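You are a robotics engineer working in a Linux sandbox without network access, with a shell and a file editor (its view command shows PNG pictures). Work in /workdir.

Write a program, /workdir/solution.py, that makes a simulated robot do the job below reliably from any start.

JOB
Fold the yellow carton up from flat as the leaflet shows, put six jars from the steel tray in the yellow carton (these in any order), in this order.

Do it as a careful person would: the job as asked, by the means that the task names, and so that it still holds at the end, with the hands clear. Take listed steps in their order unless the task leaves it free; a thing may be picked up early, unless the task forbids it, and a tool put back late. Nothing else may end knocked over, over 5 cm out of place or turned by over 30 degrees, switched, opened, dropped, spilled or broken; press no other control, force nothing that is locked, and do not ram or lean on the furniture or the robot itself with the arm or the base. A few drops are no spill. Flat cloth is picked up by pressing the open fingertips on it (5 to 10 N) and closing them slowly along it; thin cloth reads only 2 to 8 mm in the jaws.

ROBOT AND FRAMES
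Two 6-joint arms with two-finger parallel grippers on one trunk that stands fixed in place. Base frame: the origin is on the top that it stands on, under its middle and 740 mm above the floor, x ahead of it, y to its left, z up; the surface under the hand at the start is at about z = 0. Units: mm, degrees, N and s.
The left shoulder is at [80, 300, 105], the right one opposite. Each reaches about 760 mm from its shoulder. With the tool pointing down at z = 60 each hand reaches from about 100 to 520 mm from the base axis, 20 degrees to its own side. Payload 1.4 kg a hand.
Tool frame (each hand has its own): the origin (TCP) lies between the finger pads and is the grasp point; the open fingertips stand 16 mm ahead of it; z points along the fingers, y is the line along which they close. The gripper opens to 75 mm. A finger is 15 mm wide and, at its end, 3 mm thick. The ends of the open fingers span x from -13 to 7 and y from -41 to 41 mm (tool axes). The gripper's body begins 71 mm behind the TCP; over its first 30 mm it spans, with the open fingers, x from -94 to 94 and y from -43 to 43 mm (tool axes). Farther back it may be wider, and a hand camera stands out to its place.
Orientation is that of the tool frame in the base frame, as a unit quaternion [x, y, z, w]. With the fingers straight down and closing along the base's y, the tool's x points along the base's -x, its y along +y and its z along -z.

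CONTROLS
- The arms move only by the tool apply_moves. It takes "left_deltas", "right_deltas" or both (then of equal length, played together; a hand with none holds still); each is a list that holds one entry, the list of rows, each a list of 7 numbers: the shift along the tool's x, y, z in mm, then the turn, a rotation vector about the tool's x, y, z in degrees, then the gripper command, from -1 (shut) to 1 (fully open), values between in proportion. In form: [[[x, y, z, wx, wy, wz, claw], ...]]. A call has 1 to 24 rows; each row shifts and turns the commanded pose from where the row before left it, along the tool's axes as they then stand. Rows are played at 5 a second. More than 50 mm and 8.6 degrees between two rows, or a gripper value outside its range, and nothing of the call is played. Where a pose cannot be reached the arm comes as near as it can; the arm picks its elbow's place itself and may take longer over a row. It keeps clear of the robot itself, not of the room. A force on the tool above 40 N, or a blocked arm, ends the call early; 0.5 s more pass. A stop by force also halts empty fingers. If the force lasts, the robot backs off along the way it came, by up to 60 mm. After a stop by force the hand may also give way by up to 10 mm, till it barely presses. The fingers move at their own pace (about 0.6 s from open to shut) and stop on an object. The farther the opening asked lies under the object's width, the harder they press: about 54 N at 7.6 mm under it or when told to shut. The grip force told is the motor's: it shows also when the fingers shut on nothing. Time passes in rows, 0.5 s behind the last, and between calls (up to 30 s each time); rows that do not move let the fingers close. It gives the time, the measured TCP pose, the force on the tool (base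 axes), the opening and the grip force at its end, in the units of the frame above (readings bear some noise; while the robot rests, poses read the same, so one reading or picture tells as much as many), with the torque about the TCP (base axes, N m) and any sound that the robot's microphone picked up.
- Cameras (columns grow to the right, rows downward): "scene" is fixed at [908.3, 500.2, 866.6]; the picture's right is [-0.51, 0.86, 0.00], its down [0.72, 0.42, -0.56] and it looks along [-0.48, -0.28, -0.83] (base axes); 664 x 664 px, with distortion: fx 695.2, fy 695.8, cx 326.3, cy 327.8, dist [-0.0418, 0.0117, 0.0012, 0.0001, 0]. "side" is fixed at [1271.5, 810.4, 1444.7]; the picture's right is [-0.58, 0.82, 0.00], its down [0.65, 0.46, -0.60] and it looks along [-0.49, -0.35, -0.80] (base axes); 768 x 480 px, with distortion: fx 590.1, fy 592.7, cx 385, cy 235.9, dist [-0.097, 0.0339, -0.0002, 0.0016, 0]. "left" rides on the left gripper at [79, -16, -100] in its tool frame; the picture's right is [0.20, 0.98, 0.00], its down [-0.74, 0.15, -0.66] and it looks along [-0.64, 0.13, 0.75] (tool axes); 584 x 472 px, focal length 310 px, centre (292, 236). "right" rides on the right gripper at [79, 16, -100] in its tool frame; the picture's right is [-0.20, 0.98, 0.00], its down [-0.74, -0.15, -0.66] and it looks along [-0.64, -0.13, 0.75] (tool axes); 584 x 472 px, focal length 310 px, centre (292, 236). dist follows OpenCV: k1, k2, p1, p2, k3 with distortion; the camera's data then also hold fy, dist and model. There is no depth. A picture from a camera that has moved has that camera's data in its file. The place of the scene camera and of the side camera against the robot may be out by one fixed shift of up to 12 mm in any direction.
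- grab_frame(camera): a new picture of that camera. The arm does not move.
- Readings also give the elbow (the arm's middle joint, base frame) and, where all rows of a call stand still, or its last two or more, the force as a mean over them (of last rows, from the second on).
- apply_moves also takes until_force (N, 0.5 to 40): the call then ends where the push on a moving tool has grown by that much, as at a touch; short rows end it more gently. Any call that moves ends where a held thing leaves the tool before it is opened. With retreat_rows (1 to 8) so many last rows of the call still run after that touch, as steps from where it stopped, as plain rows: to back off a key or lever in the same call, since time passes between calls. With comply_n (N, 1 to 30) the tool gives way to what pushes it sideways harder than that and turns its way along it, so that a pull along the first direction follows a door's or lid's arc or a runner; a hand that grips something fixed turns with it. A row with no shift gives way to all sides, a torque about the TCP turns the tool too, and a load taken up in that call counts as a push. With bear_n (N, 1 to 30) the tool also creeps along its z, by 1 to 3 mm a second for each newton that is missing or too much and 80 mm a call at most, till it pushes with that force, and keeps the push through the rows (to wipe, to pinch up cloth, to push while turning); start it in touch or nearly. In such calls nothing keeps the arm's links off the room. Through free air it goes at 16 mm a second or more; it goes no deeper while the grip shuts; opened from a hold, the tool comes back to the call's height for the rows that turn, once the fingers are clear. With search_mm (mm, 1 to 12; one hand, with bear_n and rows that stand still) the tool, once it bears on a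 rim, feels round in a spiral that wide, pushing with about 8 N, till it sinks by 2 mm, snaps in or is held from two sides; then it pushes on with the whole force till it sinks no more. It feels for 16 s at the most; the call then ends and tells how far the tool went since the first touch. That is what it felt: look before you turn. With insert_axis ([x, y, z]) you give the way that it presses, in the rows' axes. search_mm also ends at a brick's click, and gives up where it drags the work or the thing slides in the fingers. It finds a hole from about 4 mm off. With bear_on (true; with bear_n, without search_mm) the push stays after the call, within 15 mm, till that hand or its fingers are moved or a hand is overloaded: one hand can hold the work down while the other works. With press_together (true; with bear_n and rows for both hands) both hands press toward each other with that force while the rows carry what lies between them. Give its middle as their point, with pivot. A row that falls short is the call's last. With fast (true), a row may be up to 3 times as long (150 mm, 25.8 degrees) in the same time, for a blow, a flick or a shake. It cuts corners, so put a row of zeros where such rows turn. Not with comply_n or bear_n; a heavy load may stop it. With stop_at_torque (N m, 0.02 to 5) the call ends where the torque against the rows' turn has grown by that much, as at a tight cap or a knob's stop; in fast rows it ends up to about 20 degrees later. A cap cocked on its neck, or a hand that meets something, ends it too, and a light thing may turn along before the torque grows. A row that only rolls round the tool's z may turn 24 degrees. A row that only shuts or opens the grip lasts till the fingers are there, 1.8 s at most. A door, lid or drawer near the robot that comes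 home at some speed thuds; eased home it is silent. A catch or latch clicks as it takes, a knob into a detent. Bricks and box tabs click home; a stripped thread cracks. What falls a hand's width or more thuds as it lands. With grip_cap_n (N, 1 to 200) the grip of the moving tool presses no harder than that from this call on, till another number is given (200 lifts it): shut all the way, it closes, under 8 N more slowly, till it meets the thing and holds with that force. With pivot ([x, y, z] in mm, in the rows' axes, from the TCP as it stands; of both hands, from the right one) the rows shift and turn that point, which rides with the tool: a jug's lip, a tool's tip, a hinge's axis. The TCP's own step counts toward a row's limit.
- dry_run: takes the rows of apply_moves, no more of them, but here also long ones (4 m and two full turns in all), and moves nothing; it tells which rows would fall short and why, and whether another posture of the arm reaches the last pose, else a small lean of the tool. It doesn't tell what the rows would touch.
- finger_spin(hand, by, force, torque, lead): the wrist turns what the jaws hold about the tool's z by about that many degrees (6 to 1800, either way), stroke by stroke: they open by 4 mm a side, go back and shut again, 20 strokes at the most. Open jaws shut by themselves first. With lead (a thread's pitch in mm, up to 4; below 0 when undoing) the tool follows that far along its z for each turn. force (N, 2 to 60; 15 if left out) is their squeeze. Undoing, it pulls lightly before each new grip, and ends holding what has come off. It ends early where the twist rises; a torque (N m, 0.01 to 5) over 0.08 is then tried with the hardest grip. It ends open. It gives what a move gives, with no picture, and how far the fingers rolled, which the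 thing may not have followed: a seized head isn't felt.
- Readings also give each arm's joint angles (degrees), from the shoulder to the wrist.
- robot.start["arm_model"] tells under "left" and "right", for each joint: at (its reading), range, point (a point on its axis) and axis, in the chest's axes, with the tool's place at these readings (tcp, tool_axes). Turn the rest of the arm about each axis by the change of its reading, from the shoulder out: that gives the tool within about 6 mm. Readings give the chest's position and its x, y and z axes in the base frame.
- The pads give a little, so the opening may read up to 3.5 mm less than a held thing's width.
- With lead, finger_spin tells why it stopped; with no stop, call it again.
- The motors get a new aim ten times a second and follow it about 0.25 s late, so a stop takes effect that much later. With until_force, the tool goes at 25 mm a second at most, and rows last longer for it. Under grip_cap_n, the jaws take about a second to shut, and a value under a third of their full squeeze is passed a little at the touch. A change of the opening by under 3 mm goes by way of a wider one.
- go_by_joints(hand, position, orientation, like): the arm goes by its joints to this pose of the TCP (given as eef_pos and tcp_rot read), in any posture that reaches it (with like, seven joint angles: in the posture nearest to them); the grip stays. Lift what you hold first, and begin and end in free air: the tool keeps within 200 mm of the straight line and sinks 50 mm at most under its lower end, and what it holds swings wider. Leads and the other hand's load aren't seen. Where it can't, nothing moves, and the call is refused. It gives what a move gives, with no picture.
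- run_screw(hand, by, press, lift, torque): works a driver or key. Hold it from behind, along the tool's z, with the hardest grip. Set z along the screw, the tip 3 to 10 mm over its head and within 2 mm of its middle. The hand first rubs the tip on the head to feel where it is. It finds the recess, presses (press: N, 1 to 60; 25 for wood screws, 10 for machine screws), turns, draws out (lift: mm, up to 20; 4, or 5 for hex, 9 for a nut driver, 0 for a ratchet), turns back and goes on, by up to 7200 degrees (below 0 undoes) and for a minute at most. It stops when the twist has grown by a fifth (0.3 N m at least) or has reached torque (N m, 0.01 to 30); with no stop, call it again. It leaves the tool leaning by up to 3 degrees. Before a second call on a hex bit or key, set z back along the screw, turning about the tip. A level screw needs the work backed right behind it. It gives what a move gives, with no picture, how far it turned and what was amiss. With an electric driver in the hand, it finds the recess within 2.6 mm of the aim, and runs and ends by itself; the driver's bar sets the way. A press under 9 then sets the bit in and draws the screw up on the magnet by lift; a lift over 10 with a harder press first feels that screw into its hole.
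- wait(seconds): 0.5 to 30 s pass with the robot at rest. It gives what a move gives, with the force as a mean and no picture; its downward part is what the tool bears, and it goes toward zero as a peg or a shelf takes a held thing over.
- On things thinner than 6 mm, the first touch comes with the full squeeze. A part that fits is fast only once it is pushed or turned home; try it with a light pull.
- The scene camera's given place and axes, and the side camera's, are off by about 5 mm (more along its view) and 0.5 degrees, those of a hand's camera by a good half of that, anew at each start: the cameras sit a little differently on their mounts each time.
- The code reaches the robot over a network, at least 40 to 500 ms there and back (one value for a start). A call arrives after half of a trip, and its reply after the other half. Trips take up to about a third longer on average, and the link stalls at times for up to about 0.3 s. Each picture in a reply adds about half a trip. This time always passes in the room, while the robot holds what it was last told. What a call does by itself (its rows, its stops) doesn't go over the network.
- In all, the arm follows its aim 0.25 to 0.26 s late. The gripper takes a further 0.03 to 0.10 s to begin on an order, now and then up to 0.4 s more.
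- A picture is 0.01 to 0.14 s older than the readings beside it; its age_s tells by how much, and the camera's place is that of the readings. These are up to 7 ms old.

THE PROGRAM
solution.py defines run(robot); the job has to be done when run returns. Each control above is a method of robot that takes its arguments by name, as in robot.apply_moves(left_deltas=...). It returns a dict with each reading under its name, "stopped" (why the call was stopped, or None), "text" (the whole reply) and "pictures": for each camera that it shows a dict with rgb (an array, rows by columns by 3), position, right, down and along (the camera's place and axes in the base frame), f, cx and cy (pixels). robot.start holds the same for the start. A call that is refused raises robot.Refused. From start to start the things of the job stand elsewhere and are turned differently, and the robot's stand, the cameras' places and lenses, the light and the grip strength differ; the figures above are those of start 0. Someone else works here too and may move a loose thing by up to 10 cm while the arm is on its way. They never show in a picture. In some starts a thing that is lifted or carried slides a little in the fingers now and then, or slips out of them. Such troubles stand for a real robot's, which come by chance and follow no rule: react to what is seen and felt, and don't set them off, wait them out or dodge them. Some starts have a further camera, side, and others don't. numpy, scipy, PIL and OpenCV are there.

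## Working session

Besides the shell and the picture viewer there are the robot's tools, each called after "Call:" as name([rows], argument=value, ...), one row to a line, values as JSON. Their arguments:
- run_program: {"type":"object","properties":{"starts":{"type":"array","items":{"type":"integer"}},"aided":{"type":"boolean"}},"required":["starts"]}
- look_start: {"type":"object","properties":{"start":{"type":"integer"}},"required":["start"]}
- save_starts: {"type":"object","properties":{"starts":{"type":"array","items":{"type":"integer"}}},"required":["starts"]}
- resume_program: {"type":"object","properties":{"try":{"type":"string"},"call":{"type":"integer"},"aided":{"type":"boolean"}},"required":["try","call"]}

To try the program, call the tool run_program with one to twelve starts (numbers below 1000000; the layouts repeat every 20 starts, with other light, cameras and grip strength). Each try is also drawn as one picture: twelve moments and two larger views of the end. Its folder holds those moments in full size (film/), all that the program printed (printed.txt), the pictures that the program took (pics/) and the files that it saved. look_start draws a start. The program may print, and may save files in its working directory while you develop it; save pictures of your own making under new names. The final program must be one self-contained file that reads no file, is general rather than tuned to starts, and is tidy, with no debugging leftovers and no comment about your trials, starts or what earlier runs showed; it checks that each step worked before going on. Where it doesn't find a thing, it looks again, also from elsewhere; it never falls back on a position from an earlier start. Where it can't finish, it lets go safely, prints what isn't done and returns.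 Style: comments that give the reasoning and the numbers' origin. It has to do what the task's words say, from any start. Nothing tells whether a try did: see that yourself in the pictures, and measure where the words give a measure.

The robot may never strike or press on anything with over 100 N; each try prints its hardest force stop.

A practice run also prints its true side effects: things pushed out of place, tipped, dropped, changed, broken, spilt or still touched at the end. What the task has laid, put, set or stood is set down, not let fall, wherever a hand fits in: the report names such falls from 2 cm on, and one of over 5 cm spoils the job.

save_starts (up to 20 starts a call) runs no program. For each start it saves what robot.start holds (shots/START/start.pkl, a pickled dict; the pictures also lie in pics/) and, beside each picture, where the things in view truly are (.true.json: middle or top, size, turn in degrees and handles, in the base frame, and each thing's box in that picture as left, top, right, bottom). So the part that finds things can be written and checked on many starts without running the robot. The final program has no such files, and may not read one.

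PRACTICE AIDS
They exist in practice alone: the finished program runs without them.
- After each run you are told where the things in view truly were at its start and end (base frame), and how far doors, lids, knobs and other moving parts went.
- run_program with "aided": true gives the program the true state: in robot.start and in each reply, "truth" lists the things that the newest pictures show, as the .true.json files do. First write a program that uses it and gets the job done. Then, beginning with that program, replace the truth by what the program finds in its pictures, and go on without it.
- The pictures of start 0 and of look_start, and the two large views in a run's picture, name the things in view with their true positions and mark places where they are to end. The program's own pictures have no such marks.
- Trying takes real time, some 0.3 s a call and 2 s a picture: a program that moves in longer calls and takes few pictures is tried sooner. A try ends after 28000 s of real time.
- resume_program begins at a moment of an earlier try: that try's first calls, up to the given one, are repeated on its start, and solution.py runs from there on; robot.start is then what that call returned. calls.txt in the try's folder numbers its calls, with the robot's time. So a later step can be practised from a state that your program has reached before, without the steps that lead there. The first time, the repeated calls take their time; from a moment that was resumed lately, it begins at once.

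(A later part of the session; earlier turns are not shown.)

```bash
cd /workdir; sed -n 1,300p src/e_see.py; cat dev/t45.py
```

```text
# ---------------------------------------------------------------- pictures

# What the open fingers and the gripper hide in the hand camera's picture (pixels).
FINGERS = np.array([(207, 160), (10, 320), (45, 472), (490, 472), (545, 405), (480, 305), (390, 192), (366, 188),
                    (334, 290), (334, 358), (282, 358), (278, 382), (186, 378), (224, 195)])
# The trunk's mast, neck and head, which a camera behind the robot must look past: the ends and radii of ample rods.
MAST = [((0, 0, 100), (-79, 0, 328), 26), ((-79, 0, 328), (-158, 0, 555), 26), ((-158, 0, 555), (-158, 0, 690), 26),
        ((-108, -30, 665), (-108, 30, 665), 42)]
JAR_RADIUS, JAR_TOP = 26.5, 104  # with its lid, standing on the tray


class View:
    """A picture, freed of the lens's distortion, and its camera. arm_q: the arm's joints as read then."""

    def __init__(self, picture, arm_q):
        self.q, self.on_hand = arm_q, "dist" not in picture
        self.given = np.array(picture["position"], float), np.column_stack([picture[k] for k in ("right", "down", "along")])
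        self.place, self.axes = self.given
        self.focal = np.array([picture["f"], picture.get("fy", picture["f"])])
        self.centre = np.array([picture["cx"], picture["cy"]])
        rgb = np.ascontiguousarray(picture["rgb"])
        if not self.on_hand:
            matrix = np.vstack([np.column_stack([np.diag(self.focal), self.centre]), Z])
            rgb = cv2.undistort(rgb, matrix, np.array(picture["dist"], float))
        self.rgb = cv2.GaussianBlur(rgb.astype(np.float32), (0, 0), 0.6)
        r, g, b = np.moveaxis(self.rgb, 2, 0)
        bright = self.rgb.max(2) + 15
        # Ratios of colours hardly change in shadow. The card reads about 0.7, what is in the jars 0.25 to 0.55,
        # the table's top and the floor 0.1 at most, the dark wood under that top up to 0.53.
        self.tint = (np.minimum(r, 1.2 * g) - b) / bright
        dark = np.clip((105 - r) / 50, 0, 1)
        self.yellow = np.clip((self.tint - 0.38 - 0.15 * dark) / (0.2 - 0.08 * dark), -1, 1)
        self.red = (r - np.maximum(g, b)) / bright
        self.hue = (g - b) / (abs(r - np.minimum(g, b)) + 10)  # near 0.1 on the lids, 0.4 on orange
        least = np.interp(r, (225, 250), (0.22, 0.07))  # the lamp's glare turns a lid pale pink
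        self.lid = np.clip(np.minimum((self.red - least) / 0.12, (0.29 - self.hue) / 0.1), -1, 1)
        self.light = np.log(r + g + b + 30)
        self.hidden = np.zeros(r.shape, np.uint8)
        if self.on_hand:
            cv2.fillPoly(self.hidden, [FINGERS], 1)

    def mount(self, arm, error):
        """Puts the camera where it truly is. error: shift (mm) and turn (degrees) in its own axes."""
        place, axes = self.given
        self.place, self.axes = place + axes @ error[:3], axes @ from_rotvec(error[3:])
        if self.on_hand:
            (p, R), true = forward(self.q), arm.pose(self.q)
            self.place, self.axes = true.p + true.R @ R.T @ (self.place - p), true.R @ R.T @ self.axes
        return self

    def pixels(self, points):
        local = (points - self.place) @ self.axes
        return local[..., :2] / np.maximum(local[..., 2:], 1) * self.focal + self.centre

    def rays(self, pixels):
        flat = (pixels - self.centre) / self.focal
        return flat @ self.axes[:, :2].T + self.axes[:, 2]

    def ground(self, pixels, z=0):
        rays = self.rays(pixels)
        return self.place + rays * (z - self.place[2]) / rays[..., 2:]

    def sample(self, image, pixels):
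        """The image's values at rows of pixels; NaN where they are hidden or out of the picture."""
        pixels = np.clip(pixels, -9, 9999).astype(np.float32)
        values = cv2.remap(image, pixels, None, cv2.INTER_LINEAR, borderMode=cv2.BORDER_REPLICATE)
        values[cv2.remap(self.hidden, pixels, None, cv2.INTER_NEAREST, borderValue=1) > 0] = np.nan
        return values

    def from_above(self, image, xs, ys, z=0):
        """The image laid out on the plane at height z: a row for each x, a column for each y."""
        points = np.stack(np.broadcast_arrays(xs[:, None], ys, z), -1)
        ahead = (points - self.place) @ self.axes[:, 2] > 20
        return np.where(ahead, self.sample(image, self.pixels(points)), np.nan)

    def drop_floor(self, edge):
        """The floor beyond the table's edge is red too. Against it, a lid is half as bright again and 0.1 warmer in hue."""
        beyond = self.ground(np.moveaxis(np.indices(self.lid.shape)[::-1], 0, -1))[..., 1] - edge
        floor = (beyond > 0) & (beyond < 150) & (self.lid > 0)
        if floor.sum() > 4000:
            brighter = self.rgb[..., 0] / np.median(self.rgb[floor, 0]) - 1.2
            warmer = self.hue - np.median(self.hue[floor]) - 0.05
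            self.lid = np.where(beyond > -15, np.minimum(self.lid, np.maximum(-1, 5 * brighter + 16 * warmer)), self.lid)
        return self

    def hide_rod(self, a, b, radius):
        ends = np.round(self.pixels(np.array([a, b]))).astype(int).tolist()
        depth = min((a - self.place) @ self.axes[:, 2], (b - self.place) @ self.axes[:, 2])
        if depth > 60:
            cv2.line(self.hidden, *ends, 1, int(2 * radius * self.focal[0] / depth) + 1)

    def hide_mast(self):
        """So near to the camera, its place in the picture is known only roughly; it is the broad dark part there."""
        for rod in MAST:
            self.hide_rod(*rod)
        dark = (self.light < np.percentile(self.light[::4, ::4], 85) - 0.45) & (self.yellow < 0)
        self.hidden &= ndimage.maximum_filter(ndimage.minimum_filter(dark, 15), 25)

    def hide(self, arm, jars=(), leaflet=None):
        """Marks what the robot and the jars may cover, and the leaflet, whose drawings are yellow too."""
        p, R, points, axes = chain(self.q + arm.zero)
        p, points = p + arm.shift, points + arm.shift
        if not self.on_hand:
            self.hide_mast()
            body = p + R @ [-44, 0, -85]
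            for a, b, radius in zip(points[1:5], [*points[2:5], body], (48, 48, 58, 52)):
                self.hide_rod(a, b, radius)
            knuckle = points[2] + rot(axes[2], -30) @ (points[3] - points[2]) / 3  # the forearm is cranked
            self.hide_rod(knuckle, points[3], 46)
            self.hide_rod(body, p + R @ CAMERA, 22)
            for side in SIDES:
                self.hide_rod(p + R @ [-40, 45 * side, -70], p + R @ [-5, 38 * side, 8], 18)
            self.hide_rod(p + R @ [-40, -45, -70], p + R @ [-40, 45, -70], 36)
        self.hide_rod(BASE + 30 * Z, points[1], 52)
        for jar in jars:
            self.hide_rod(np.r_[jar, 20], np.r_[jar, JAR_TOP - 10], JAR_RADIUS + 7)
        if leaflet is not None and not self.on_hand:
            face = placed([[-215, 90, 10], [215, 90, 10], [215, -60, 270], [-215, -60, 270]], leaflet[None])[0]
            cv2.fillPoly(self.hidden, [np.round(self.pixels(face)).astype(np.int32)], 1)
        return self


def settle(residuals, x, prior, sigma, scale):
    """Least squares that gives little weight to residuals far over scale, with a prior on each number."""
    r, step = residuals(x), np.zeros(len(x))
    J = np.column_stack([(residuals(x + 0.01 * way) - r) / 0.01 for way in np.eye(len(x))])
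    for _ in range(6):
        weight = 0.15 / (scale ** 2 + (r + J @ step) ** 2)  # neighbouring points on an edge share their error
        step = -np.linalg.solve(J.T * weight @ J + np.diag(sigma ** -2.), J.T * weight @ r + (x - prior) / sigma ** 2)
    return x + step


def crossing(values, steps):
    """For each row, the step at which it best parts into positive before and negative after; else NaN."""
    k = np.minimum(np.cumsum(np.nan_to_num(values), 1).argmax(1), len(steps) - 2)
    before, after = values[np.arange(len(k)), k], values[np.arange(len(k)), k + 1]
    return np.where((before > 0) & (after < 0), steps[k] + (steps[1] - steps[0]) * before / (before - after + 1e-9), np.nan)


# ---------------------------------------------------------------- finding the carton

def faces(carton):
    """The panels' corners (padded to five) and normals in the base frame."""
    corners, normals = zip(*carton.panels().values())
    corners = np.array([np.vstack([c, c[:5 - len(c)]]) for c in corners])
    return carton.world(corners), np.array(normals) @ rot(Z, carton.place[2]).T


def first_hit(view, pixels, corners, normals):
    """The depth at which each pixel's ray first meets the card; infinite where it passes by."""
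    rays = view.rays(pixels)
    depth = np.einsum("pi,pi->p", corners[:, 0] - view.place, normals) / (rays @ normals.T + 1e-9)
    sides = np.cross(corners - view.place, np.roll(corners, -1, 1) - view.place)
    turns = np.einsum("ni,pki->npk", rays, sides)
    inside = (turns >= -1e-6).all(2) | (turns <= 1e-6).all(2)
    return np.where(inside & (depth > 0), depth, np.inf).min(1)


class Edges:
    """Points on the carton's visible edges, each matched to the place in a picture where that edge lies.
    Against the background that is where the yellow ends; card against card shows as a change of shade."""

    def __init__(self, view, carton, radius, shades=False):
        corners, normals = faces(carton)
        lengths = norm(np.roll(corners, -1, 1) - corners)
        spots = np.array([(p, k, (i + 0.5) / n) for (p, k), length in np.ndenumerate(lengths)
                          for n in [int(length / 11 + 0.3)] for i in range(n)])
        self.view, self.panel, self.corner, self.share = view, spots[:, 0].astype(int), spots[:, 1].astype(int), spots[:, 2:]
        self.face = np.zeros((len(spots), 1))
        points = self.points(corners, normals)
        at = view.pixels(points)
        along = view.pixels(corners[self.panel, (self.corner + 1) % 5]) - at
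        across = unit(along[:, ::-1] * [1, -1] + 1e-9)
        inward = view.pixels(corners.mean(1)[self.panel]) - at
        across *= -np.sign((across * inward).sum(1) + 1e-9)[:, None]
        depth = (points - view.place) @ view.axes[:, 2]
        seen = (depth > 40) & (first_hit(view, at, corners, normals) > depth - 5)
        free = [np.isinf(first_hit(view, at + far * across, corners, normals)) for far in (1.5, 3.5, radius)]
        outline = seen & np.all(free, 0)
        # Of the card's two faces, the one that stands farther out in the picture makes the outline.
        lean = ((view.pixels(points + normals[self.panel]) - at) * across).sum(1)
        self.face = (np.sign(lean) * outline * CARD / 2)[:, None]
        at = view.pixels(self.points(corners, normals))
        steps = np.linspace(-radius, radius, int(min(4 * radius, 60)) + 1)
        lines = at[:, None] + steps[:, None] * across[:, None]
        yellow = view.sample(view.yellow, lines)
        offset = crossing(yellow, steps)
        outline &= np.isfinite(yellow[:, len(steps) // 2])
        self.good = outline & np.isfinite(offset)
        self.found, self.sought = self.good.sum(), outline.sum()
        self.weight = np.ones(len(at))
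        if shades:
            slope = abs(np.gradient(view.sample(view.light, lines), steps, axis=1))
            k = np.nan_to_num(slope * np.exp(-(steps / radius) ** 2)).argmax(1)
            shaded = seen & ~np.any(free, 0) & (slope[np.arange(len(k)), k] > 0.08) & (yellow.min(1) > -0.5)
            offset[shaded], self.weight[shaded] = steps[k][shaded], 0.5
            self.good |= shaded
        self.across, self.target = across, at + np.nan_to_num(offset)[:, None] * across

    def points(self, corners, normals):
        a, b = corners[self.panel, self.corner], corners[self.panel, (self.corner + 1) % 5]
        return a + (b - a) * self.share + self.face * normals[self.panel]

    def residuals(self, corners, normals):
        off = self.view.pixels(self.points(corners, normals)) - self.target
        return ((off * self.across).sum(1) * self.weight)[self.good]


SHRINK = 3  # the coarse search works on a picture this many times smaller


def silhouette(view, carton, shrink=1):
    image = np.zeros(np.array(view.hidden.shape) // shrink, np.uint8)
    for outline in (view.pixels(faces(carton)[0]) + 0.5) / shrink - 0.5:
        cv2.fillConvexPoly(image, np.round(outline * 16).astype(np.int32), 1, shift=4)
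    return image


def coarse_place(views, carton, shift, turn):
    """The place within shift (mm) and turn (degrees) of the carton's at which it covers the most yellow,
    in the scene camera's pictures, of which the first is one."""
    view, scenes = views[0], [view for view in views if not view.on_hand]
    evidence = np.clip(sum(scene.yellow * (scene.hidden == 0) for scene in scenes), -1, 1)
    evidence = cv2.resize(evidence, tuple(np.array(evidence.shape[::-1]) // SHRINK), interpolation=cv2.INTER_AREA)
    middle = view.pixels(carton.world([0, 0, 0]))
    pad = int(shift * view.focal[0] / norm(carton.world([0, 0, 0]) - view.place) / SHRINK) + 1
    evidence = np.pad(evidence, pad)
    best = []
    for yaw in carton.place[2] + np.arange(-turn, turn + 1, 6):
        image = silhouette(view, carton.moved([*carton.place[:2], yaw]), SHRINK)
        x, y, w, h = cv2.boundingRect(image)
        scores = cv2.matchTemplate(evidence[y:y + h + 2 * pad, x:x + w + 2 * pad],
                                   image[y:y + h, x:x + w].astype(np.float32), cv2.TM_CCORR)
        # Where the arm hides much, many places score alike; then the nearest is meant.
        scores -= 0.3 * np.hypot(*(np.indices(scores.shape) - pad)) + 0.1 * abs(yaw - carton.place[2])
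        _, score, _, at = cv2.minMaxLoc(scores)
        best.append((score, *view.ground(middle + (np.array(at) - pad) * SHRINK)[:2], yaw))
    return carton.moved(max(best)[1:])


def fit_carton(views, carton, loose=None, radii=(10, 5, 3)):
    """Refines the place, and the folds in loose (crease: how far off it may be), on the edges in these pictures.
    Also gives the share of the outline that they confirm."""
    loose = loose or {}
    prior = x = np.r_[carton.place, [carton.folds[crease] for crease in loose]]
    sigma = np.array([30, 30, 10, *loose.values()], float)

    def model(x):
        return carton.moved(x[:3], zip(loose, x[3:]))

    def residuals(x):
        panels = faces(model(x))
        return np.concatenate([e.residuals(*panels) / (1 + e.view.on_hand) for e in edges])

    for radius in radii:  # the hand's camera shows things about twice as large
        edges = [Edges(view, model(x), radius * (1 + view.on_hand), shades=bool(loose) and radius < 6) for view in views]
        x = settle(residuals, x, prior, sigma, radius / 5)
    edges = [Edges(view, model(x), 8 if view.on_hand else 2.5) for view in views]
    # Edges that all run one way confirm nothing.
    pinned = min(1, sum(np.linalg.eigvalsh(e.across[e.good].T @ e.across[e.good])[0] for e in edges) / 2)
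    return model(x), pinned * sum(e.found for e in edges) / max(sum(e.sought for e in edges), 40)


def covered(view, carton):
    """How much more yellow than other things the carton's outline takes in (square mm)."""
    area = (view.focal[0] / norm(carton.world([0, 0, 0]) - view.place)) ** 2  # pixels to a square mm
    return view.yellow[(silhouette(view, carton) > 0) & (view.hidden == 0)].sum() / area


def likeliest(views, carton, guess, options, shift):
    """Of the carton and its like with these other folds, the one that covers the most yellow and fits the outline best;
    a near tie goes to the one nearer the guess. A great flap that stands otherwise misleads about the place,
    so that is sought again within shift."""
    carton = fit_carton(views, carton, radii=(6, 3))[0]
    scored = []
    for folds in [{}] + options:
        other, share = carton.moved(folds=folds), 0
        if shift:
            other, share = fit_carton(views, coarse_place(views, other, shift, 6), radii=(6, 3))
        bent = max([abs(deg - guess.folds[crease]) for crease, deg in folds.items()], default=0)
        doubt = 4 * bent + 40 * apart(other.place, guess.place, 130)
        scored.append((sum(covered(view, other) for view in views) + 2500 * share - doubt, other))
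    return max(scored, key=lambda entry: entry[0])[1]


def calibrate(arm, views, touches, blank):
    """The flat blank, seen from several postures and touched, is the calibration target: it gives the
    joints' zero errors, both cameras' errors, and the blank's own place. Priors are the task's figures."""
    prior = x = np.r_[np.zeros(21), blank.place]
    sigma = np.array([0.5, 2, 2, 4, 4, 4, 2, 2, 6, 3, 3, 3, 0.4, 0.4, 0.4, 12, 12, 12, 0.7, 0.7, 0.7, 50, 50, 20])

    def apply(x):
        arm.zero, arm.shift = x[:6], x[6:9]
        for view in views:
            view.mount(arm, x[9:15] if view.on_hand else x[15:21])
        return blank.moved(x[21:])

    def residuals(x):
        model = faces(apply(x))
        # The touch counts as much as a whole edge. The lowest corner of the shut tips is what touched.
exec(open('/workdir/dev/t19.py').read().split('if __name__')[0])
import copy
V={n:View(pickle.load(open(f'/workdir/shots/{n}/start.pkl','rb'))['pictures'][c],np.zeros(6)) for n,c in [(0,'scene'),(149,'scene'),(154,'scene'),(197,'scene'),(188,'scene'),(192,'scene'),(3,'side'),(16,'side'),(152,'side'),(189,'side'),(183,'side')]}
V[133]=view_of(load_all('/workdir/runs/045_start133/shots.pkl')[0])[1]
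P=[np.round(np.array(pickle.load(open(f,'rb'))['pictures']['scene']['position'])-[330,220,0]) for f in glob.glob('/workdir/shots/*/start.pkl')]
print(sorted(int(angle(p[1],p[0])) for p in P))
arm=Arm(R()); pts=np.mgrid[230:700:30,80:380:25,0:105:104].reshape(3,-1).T
print(' '*42,*[f'{angle(*(v.place[:2]-[330,220])[::-1]):4.0f}' for v in V.values()])
for rest in ([-36,124,82,90,0],[-40,110,84,90,0],[0,110,70,90,0],[30,100,50,90,0]):
  for q0 in (-140,-110,-85,-60,10,45,75):
    q=np.array([q0,*rest],float); row=[]
    for v in V.values():
        v.q=q; v.hidden=v.hidden*0; v.hide(arm); row.append(np.isnan(v.sample(v.light,v.pixels(pts)[None])).mean())
    p,Rr=forward(q); print(f'{q0:5}',f'{rest[0]:4}',f'{str(np.round(p).astype(int)):18}',f'ease{ease(arm,p,Rr)[1]:4.0f}   ',*[f'{x*100:4.0f}' for x in row])
```

```bash
cd /workdir; sed -n 200,580p src/g_fold.py
```

```text
        return 0.9 < self.arm.gap < 12  # pinched card reads about 2 mm, empty jaws 0

    def until(self, done, step, tries, failure):
        """Repeats a step till it is seen to have worked."""
        for _ in range(tries):
            if done():
                return
            try:
                step()
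            except Trouble as trouble:
                failure = f"{failure.split(' (')[0]} ({trouble})"
                self.arm.withdraw()
                self.eyes.study(self.carton)
        if not done():
            raise Trouble(failure)

    def approach(self, way, back=45):
        """Over the walls to a spot behind the waypoint, a last look, then straight in."""
        arm = self.arm
        way, = self.carton.ways([way])
        behind = way.but(back=back)
        above = arm.eased(behind.but(max(0, 62 - lowest(behind)) * Z))
        behind = arm.eased(behind)
        arm.play(arm.route(above, max(75, self.carton.rim()[:, 2].max() + 20)))
        self.eyes.confirm()
        return arm.glide(above, behind) * bool(above.p[2] > behind.p[2] + 5) + arm.glide(behind, way, 18) * bool(back)

    def let_go(self, gap=30, back=45):
        arm = self.arm
        here = arm.aim.but(gap=gap)
        arm.play([here, here] + arm.glide(here, arm.eased(here.but(back=back))), insist=True)

    def shove(self, landing, start, end, pose, down, drag, check):
        """Sets the shut fingertips down at landing and pushes from start to end. pose(tip) gives the waypoint."""
        arm, heading, inward = self.arm, unit(end - start), unit(start - landing)
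        before = pose(landing)
        above = arm.eased(before.but((JAR_TOP + 10) * Z))
        arm.play(arm.route(above, 130))
        check()
        press = drag * heading - down * Z
        tips = np.linspace(start, end, int(norm(end - start) / 10) + 2) - 3 * inward
        ways = [pose(tip).but(force=press) for tip in tips]
        softly = (arm.glide(above, before.but(24 * Z)) + [before.but(z * Z) for z in (15, 9, 4, 0)] +
                  [before.but(force=-force * Z) for force in range(1, 6)])  # till the joints' friction is overcome
        pushed = arm.play(softly + arm.line(before, ways[0], 6) + ways[1:])
        short = (ways[-1].p - arm.now.p) @ heading  # friction holds the soft arm back
        if pushed and 4 < short < 60:  # farther behind than that, the tip is caught
            arm.play(arm.line(ways[-1], pose(tips[-1] + min(short, 25) * heading).but(force=press), 6))
        here = arm.now.but(-3 * heading, gap=0)
        free = here.but(10 * Z - 2 * heading)
        arm.play([here, free] + arm.glide(free, arm.eased(free.but(JAR_TOP * Z))))

    def judge_push(self, track, tips, place):
        """A push that has hardly moved the thing is not tried again."""
        if apart(place, track[0], 100) < 0.3 * apart(track[-1], track[0], 100):
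            self.futile.append(tips[0])

    def push(self, rate):
        """One straight push on the flat blank's edge, toward a place that rates well."""
        arm, carton, table = self.arm, self.carton, self.table()
        costs = np.minimum(rate(PLACES.reshape(-1, 3))[0], 1500).reshape(PLACES.shape[:3])
        if costs.min() == 1500:
            raise Trouble("there is no room to bring a wall to the table's edge")
        # A push is only good to some millimetres and degrees, so a place counts together with its neighbours.
        costs = ndimage.gaussian_filter(costs, 0.7) + 8 * ndimage.distance_transform_edt(costs == 1500, (10, 10, 22))
        edge, rim = HALF_V + WALL, carton.rim()
        spots = [([u, -v * edge, 0], v * Y) for v in SIDES for u in (-110, -70, -35, 0, 35, 70, 110)]
        spots += [([u * 180, -v * (edge - 6), 0], v * Y) for u in SIDES for v in SIDES]
        spots += [([u * (HALF_U + END_LENGTH), v, 0], -u * X) for u in SIDES for v in (-75, 0, 75)]

        def stances(tips, inward):
            """Of the ways in which the hand can stand, the one that goes farthest; and its room at each tip."""
            options = []
            for lean, roll in itertools.product((0.3, 0.55), (90, -90, 0, 180)):
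                R = tool(-Z - lean * inward, rot(Z, roll) @ inward)
                p, axes = tips - TIP * R[:, 2], np.tile(R, (len(tips), 1, 1))
                options.append((R, np.minimum(3 * ease(arm, p, axes)[1], table.hand_room(p, axes))))
                if options[-1][1].min() > 12:
                    break
            return max(options, key=lambda option: (np.append(option[1] < 6, True).argmax(), option[1].min()))

        def blocked(track, tips, inward):
            room = table.room(rim, track)
            tips = run_up(tips, inward)
            return ((room < min(4, room[0] - 3)) | (stances(tips, inward)[1] < 6) | (table.clearance(tips) < 6) |
                    (tips[:, 1] > table.edge - 15) | (track[:, 1] > max(table.edge - 50, track[0, 1])))

        def cost(places):
            cells = (np.concatenate([places[..., :2], wrap(places[..., 2:])], -1) - PLACES[0, 0, 0]) / (10, 10, 7.5)
            return ndimage.map_coordinates(costs, np.moveaxis(cells, -1, 0), order=1, cval=4000)

        moves = np.array([[shoved(np.zeros(3), np.array(spot, float), rot(Z, slant) @ inward, 135)[2::2]
                           for slant in (-30, 0, 30)] for spot, inward in spots])

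        def to_come(track):
            """The cost of each place, or of the best that a second push makes of it, from where the hand has plenty of room."""
            tips = placed([spot for spot, _ in spots], track)
            free = (table.clearance(tips) > 50) & (tips[..., 0] > 220) & (tips[..., 1] < table.edge - 30)
            ends = placed(moves.reshape(-1, 3), track) + (track * Z)[:, None]
            later = np.where(free, cost(ends).reshape(*free.shape, -1).min(2), np.inf).min(1)
            return np.minimum(cost(track), later + 200)

        track, tips, inward = plan_shove(carton.place, spots, 135, blocked, to_come, self.futile)
        if rate(carton.place[None])[0][0] < to_come(track[-1:])[0]:
            return  # no push would leave it better placed
        path = run_up(tips, inward)
        R = stances(path, inward)[0]
        # The tip bears lightly on the table, so that it cannot ride up on the card.
        self.shove(path[0], tips[0], tips[-1], lambda tip: at_tip(tip, R, 0), 2, 2.5, self.eyes.confirm)
        self.eyes.look(carton.moved(track[-1]))
        self.judge_push(track, tips, self.carton.place)

    def carry(self, rate):
        """Slides the carton, held by a standing wall, along the first leg of the way to a place that rates well."""
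        arm, carton = self.arm, self.carton
        for spots in ((0,), (-85, 85)):  # at a wall's middle if it can be
            grips = [carton.hinge(("wall", side)).grip(carton.folds["wall", side], WALL - 26, spot, sign, 0)
                     for side in SIDES if carton.folds["wall", side] > 50 for sign in SIDES for spot in spots]
            legs = plan_carry(arm, self.table(), carton, grips, lambda places: rate(places)[0])
            if legs:
                break
        else:
            raise Trouble("there is no room to turn the carton")
        grip, places = legs[0]
        places = np.vstack([carton.place, places[1:-1], places[-1]])
        places[:, 2] = np.degrees(np.unwrap(np.radians(places[:, 2])))
        places[1:-1] = (places[:-2] + places[1:-1] + places[2:]) / 3
        arm.play(self.approach(grip.but(gap=44), 35) + carton.ways([grip] * 3))
        if self.holds():
            ways = [carton.moved(place).ways([grip.but(3 * Z)])[0] for place in places]
            arm.play(ways)
            here = arm.now
            carton = carton.moved(places[np.argmin([norm(w.p - here.p) + norm(rotvec(w.R.T @ here.R)) for w in ways])])
        self.let_go()
        self.eyes.look(carton)

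    def bring(self, rate):
        """Moves the carton till it lies where the next step can be done; gives that step's style."""
        for attempt in range(7):
            cost, style = rate(self.carton.place[None])
            if cost[0] < 350 + 150 * attempt:
                return style[0]
            standing = any(self.carton.folds["wall", side] > 50 for side in SIDES)
            (self.carry if standing else self.push)(rate)
        raise Trouble("the carton could not be brought into place")


class Folder(Work):
    """The leaflet's steps."""

    def __init__(self, arm, eyes):
        super().__init__(arm, eyes)
        self.clicked = set()

    def fold(self):
        def each(things, done, step, failure):
            left = list(things)
            while left:
                thing = left.pop(self.handiest(left))
                self.until(lambda: done(thing), lambda: step(thing), 7, failure)

        def over(deg):
            return lambda crease: self.carton.folds[crease] > deg

        walls, ears, ends = ([crease for crease in CREASES if crease[0] == name] for name in ("wall", "ear", "outer"))
        each(walls, over(68), self.raise_wall, "a long wall is not up")
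        each(ears, over(62), self.fold_ear, "an ear is not folded in")
        each(ends, over(38), self.lift_end, "an outer end wall is not up")
        each([("inner", side) for side in SIDES], self.locked, self.lock_end, "an end is not locked")

    def handiest(self, creases):
        """Which of these creases to work next: one that is in reach, else the one that faces the table's edge."""
        def effort(crease):
            cost = self.rating(crease)(self.carton.place[None])[0][0]
            return min(cost, 600) - 100 * (rot(Z, self.carton.place[2]) @ self.carton.hinge(
                ("outer", crease[1]) if crease[0] == "inner" else crease).out)[1]
        return np.argmin([effort(crease) for crease in creases])

    def rating(self, crease):
        return {"wall": self.wall_rating, "ear": self.ear_rating, "outer": self.lift_rating,
                "inner": self.lock_rating}[crease[0]](crease)

    def edge_rating(self, crease, length, depth, bend, styles, overhang, slack, swept):
        """For taking a flap where it overhangs the table's edge; a finger cannot get under it on the table."""
        arm, table, hinge = self.arm, self.table(), self.carton.hinge(crease)
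        lie = flap_lie(self.carton, crease)

        def job(*style):
            return (catch_ways(hinge, length, depth, lie, *style)[:2] +
                    bend_ways(plain(hinge), lie[1], bend, length - depth, *style, 37))

        def rate(places):
            cost, chosen = np.full(len(places), np.inf), np.zeros(len(places), int)
            facing = (rot(Z, places[:, 2]) @ hinge.out)[:, 1]
            for place in sorted({style[0] for style in styles}):
                tip = placed([hinge.point + place * hinge.along + length * hinge.out], places)[:, 0]
                over = tip[:, 1] - table.edge - 12 * np.sqrt(1 - np.minimum(facing ** 2, 1)) - overhang * facing
                near = np.flatnonzero((facing > 0.5) & (over > -6) & (over < slack))
                room = table.room(swept, places[near])
                near, room = near[room > -12], room[room > -12]  # at worst, an ear is bent aside a little
                some = np.flatnonzero(np.array(styles)[:, 0] == place)
                best, joints = best_style(arm, table, job, [styles[i] for i in some], places[near])
                price = (strain(joints) + np.maximum(0, 20 - room) ** 2 + abs(np.array(styles)[some[best]]) @ [0.5, 0, 4] +
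                         np.maximum(0, 270 - places[near, 0]) ** 2 / 3 +  # nearer, the ears swing against the arm's foot
                         (over[near] - 8) ** 2 * np.where(over[near] < 8, 1, (20 / slack) ** 2))
                better = price < cost[near]
                cost[near[better]], chosen[near[better]] = price[better], some[best[better]]
            return cost, chosen
        return rate

    def bend(self, crease, styles, length, depth, bend, hold, rest):
        """Takes a flap at the table's edge, bends it past where it is to stay, and leads it back.
        Gives the fold that it should be left with."""
        style = styles[self.bring(self.rating(crease))]
        arm, hinge, lie = self.arm, self.carton.hinge(crease), flap_lie(self.carton, crease)
        ways, slope = catch_ways(hinge, length, depth, lie, *style), catch_slope(lie)
        there = arm.play(self.approach(ways[0], 0) + self.carton.ways(arm.line(ways[0], ways[1], 12) + ways[2:]), insist=True)
        if not (there and self.holds() and (crease[0] == "wall" or self.deep_enough(crease, slope)) and
                self.play(bend_ways(plain(hinge), slope, bend, length - depth, *style))):
            return self.carton.folds[crease]
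        arm.wait(hold)  # a crease that is held gives in further
        self.play(bend_ways(plain(hinge), bend, rest + 6, length - depth, *style))
        return rest

    # ------------------------------------------------------------ leaflet 2: the long walls

    def wall_rating(self, wall):
        swept = np.vstack([self.carton.moved(folds={wall: deg}).rim() for deg in (15, 90, WALL_BEND)])
        return self.edge_rating(wall, WALL, WALL_DEPTH, WALL_BEND, WALL_STYLES, 34, 60, np.unique(swept, axis=0))

    def raise_wall(self, wall):
        rest = self.bend(wall, WALL_STYLES, WALL, WALL_DEPTH, WALL_BEND, 6, 81)
        self.let_go()
        self.eyes.look(self.carton.moved(folds={wall: rest}), [wall])

    # ------------------------------------------------------------ leaflet 3: the ears

    def ear_rating(self, ear):
        """A place is the better, the more of the other unfolded ears are in reach there too."""
        arm, carton, table = self.arm, self.carton, self.table()

        def rate(places):
            def reached(ear):
                job = ear_job(carton.hinge(ear), carton.folds[ear], EAR_BEND, 40)
                return best_style(arm, table, lambda *style: [job(*style)[0].but(back=20)] + job(*style), EAR_STYLES, places)
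            chosen, joints = reached(ear)
            cost = strain(joints + 2)
            if len(places) > 1:
                for other in CREASES:
                    if other[0] == "ear" and other != ear and carton.folds[other] < 62:
                        cost += np.minimum(strain(reached(other)[1] + 2), 500)
            return cost, chosen
        return rate

    def fold_ear(self, ear):
        style = EAR_STYLES[self.bring(self.rating(ear))]
        arm, hinge, rest = self.arm, self.carton.hinge(ear), self.carton.folds[ear]
        ways = ear_job(hinge, rest, EAR_BEND, 8)(*style)
        arm.play(self.approach(ways[0].but(gap=44), 35) + self.carton.ways([ways[0]] * 3))
        if self.holds() and self.play(ways[1:]):
            arm.wait(1)
            self.play(ear_job(hinge, EAR_BEND, 94, 8)(*style)[1:])
            rest = 82
        self.let_go(24)
        self.eyes.look(self.carton.moved(folds={ear: rest}), [ear])

    # ------------------------------------------------------------ leaflet 4: the outer end walls

    def lift_rating(self, outer):
        swept = np.vstack([self.carton.moved(folds={outer: deg}).rim() for deg in (15, 60)])
        return self.edge_rating(outer, END_LENGTH, END_DEPTH, END_BEND, LIFT_STYLES, 80, 100, np.unique(swept, axis=0))

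    def deep_enough(self, outer, slope):
        """Whether the pinch reaches past the top crease; by as much as the carton was pushed away, it does not."""
        pinched = self.carton.moved(folds=zip(end_creases(outer[1]), (slope, 0, 0)))
        seen, share = self.eyes.match(pinched)
        tip = [self.carton.hinge(outer).point, np.zeros(3)]
        (crease, middle), (moved, _) = pinched.world(tip), seen.world(tip)
        return share < 0.6 or (crease - moved) @ unit(crease - middle) < 12

    def lift_end(self, outer):
        rest = self.bend(outer, LIFT_STYLES, END_LENGTH, END_DEPTH, END_BEND, 4, 52)
        self.let_go(30, 85)
        self.eyes.look(self.carton.moved(folds={outer: rest}), end_creases(outer[1]))

    # ------------------------------------------------------------ leaflet 5: the inner walls

    def tucked(self, side):
        return sum(self.carton.folds[crease] for crease in end_creases(side)) > 225

    def locked(self, inner):
        return inner in self.clicked and self.tucked(inner[1])

    def lock_rating(self, inner):
        """The end must lie on the table, or the carton tips when it is pressed. It must face the table's edge:
        any other way, the forearm comes too near to the leaflet or to the arm's own foot."""
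        arm, carton, table, side = self.arm, self.carton, self.table(), inner[1]
        tucked, drifted = self.tucked(side), carton.rim() - 15 * side * X  # the hand drags the carton a little

        def job(_, sign, pitch):
            if tucked:
                return [seat_way(carton, side, sign, pitch).but(back=back) for back in (0, 40)]
            taken, rolled = roll_ways(carton, side, sign, pitch)
            return [taken[0].but(back=25)] + rolled[::-5][::-1] + press_ways(carton, side, sign, pitch)[::-6][::-1]

        def rate(places):
            cost, chosen = np.full(len(places), np.inf), np.zeros(len(places), int)
            inside = table.edge - placed([[side * HALF_U, v, 0] for v in (-40, 40)], places)[..., 1].max(1)
            askew = abs(wrap(places[:, 2] - 90 * side))
            near = np.flatnonzero((inside > 0) & (askew < 35))
            chosen[near], joints = best_style(arm, table, job, END_STYLES, places[near])
            cost[near] = (strain(joints) + 6 * abs(np.array(END_STYLES)[chosen[near], -1]) + askew[near] ** 2 / 2 +
                          np.maximum(0, 14 - inside[near]) ** 2 + np.clip(12 - table.room(drifted, places[near]), 0, 15) ** 2)
            return cost, chosen
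        return rate

    def roll_end(self, side, style):
        """Rolls the inner wall over, and presses it down till the fingers stand astride both walls."""
        arm = self.arm
        taken, rolled = roll_ways(self.carton, side, *style)
        there = arm.play(self.approach(taken[0], 30) + self.carton.ways(taken[1:]), insist=True)
        if not (there and self.holds() and self.play(rolled, insist=True) and self.holds()):
            return False
        # The carton has slid along with the hand. The outer wall of an end that had sprung back still leans out;
        # the pressing finger draws it upright against the table's friction, and the carton slides on meanwhile.
        planned, = self.carton.ways([rolled_way(self.carton, side, *style)])
        lean = end_flap(self.carton, side)(ROLL)[0].point[0] * side - HALF_U + TOP / 2
        draw = -0.9 * np.clip(lean, 0, 26) * sprung(self.carton, side) * side * X
        slid = arm.now.p - planned.p + rot(Z, self.carton.place[2]) @ draw
        self.eyes.carton = self.carton.moved(self.carton.place + slid * [1, 1, 0])
        ways = press_ways(self.carton, side, *style)
        for way, share in zip(ways, span(1, 0, 1 / 16)):
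            way.p -= share * draw
        # The pauses between calls fall where one finger rests on the level wall.
        if not all(self.play(part, insist=True) for part in (ways[:16], ways[16:33])) or self.holds():
            return False  # if the fingers did not meet, the wall has got between them
        # If the wall catches on its way down, the finger lets it rise again and sweeps anew.
        return self.play(ways[33:43], insist=True) and any(self.play(ways[k:], insist=True) for k in (43, 42, 42))

    def seat_end(self, seat):
        """Squeezed hard, the two walls stand askew and the tabs stay over their slots. Held lightly and pushed
        down, the fingers slide on the outer wall and draw the inner one home. True if both walls were held."""
        arm, clicks = self.arm, self.arm.clicks
        for squeeze in (10, 17, 12, 20):  # once let go unlocked, the end may spring open again
            self.play([seat.but(force=-Z)] * 4, insist=True, grip_cap_n=200)
            if arm.gap < 4.5:
                return False
            astride = arm.gap < 11 and arm.now.p[2] < seat.p[2] + 15
            if astride:
                self.play([seat] * 3, insist=True, grip_cap_n=squeeze)
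            for force in np.linspace(8, 15 + 1.1 * squeeze, 4):  # the fingers slide at about 1.5 times the squeeze
                if astride and arm.clicks == clicks:
                    self.play([seat.but(force=-force * Z)] * 2, insist=True)
            if arm.clicks > clicks:
                break
            gap = 13 if astride else 22
            anew = self.carton.ways([seat.but(gap=gap, force=-3 * Z)] * 2)
            arm.play([arm.now.but(gap=gap)] * 2 + anew, insist=True, grip_cap_n=200)
        return True

    def lock_end(self, inner):
        arm, side = self.arm, inner[1]
        if self.carton.folds["outer", side] < 33:  # a failed roll has drawn the outer wall down again
            return self.lift_end(("outer", side))
        _, *style = END_STYLES[self.bring(self.rating(inner))]
        clicks, seat = arm.clicks, seat_way(self.carton, side, *style)
        astride = arm.play(self.approach(seat.but(gap=50), 55)) if self.tucked(side) else self.roll_end(side, style)
        held = astride and self.seat_end(seat)
        if arm.clicks > clicks:
            self.clicked.add(inner)
        arm.play([arm.now] * 2 + [arm.now.but(gap=60)] * 2, insist=True, grip_cap_n=200)
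        self.let_go(60, 60)
        done = held and inner in self.clicked
        guess = self.carton.moved(folds=zip(end_creases(side), END_STATES[-1 if done else -4]))
        self.eyes.look(guess, end_creases(side), [] if done else [self.eyes.peer(guess, side)])
```

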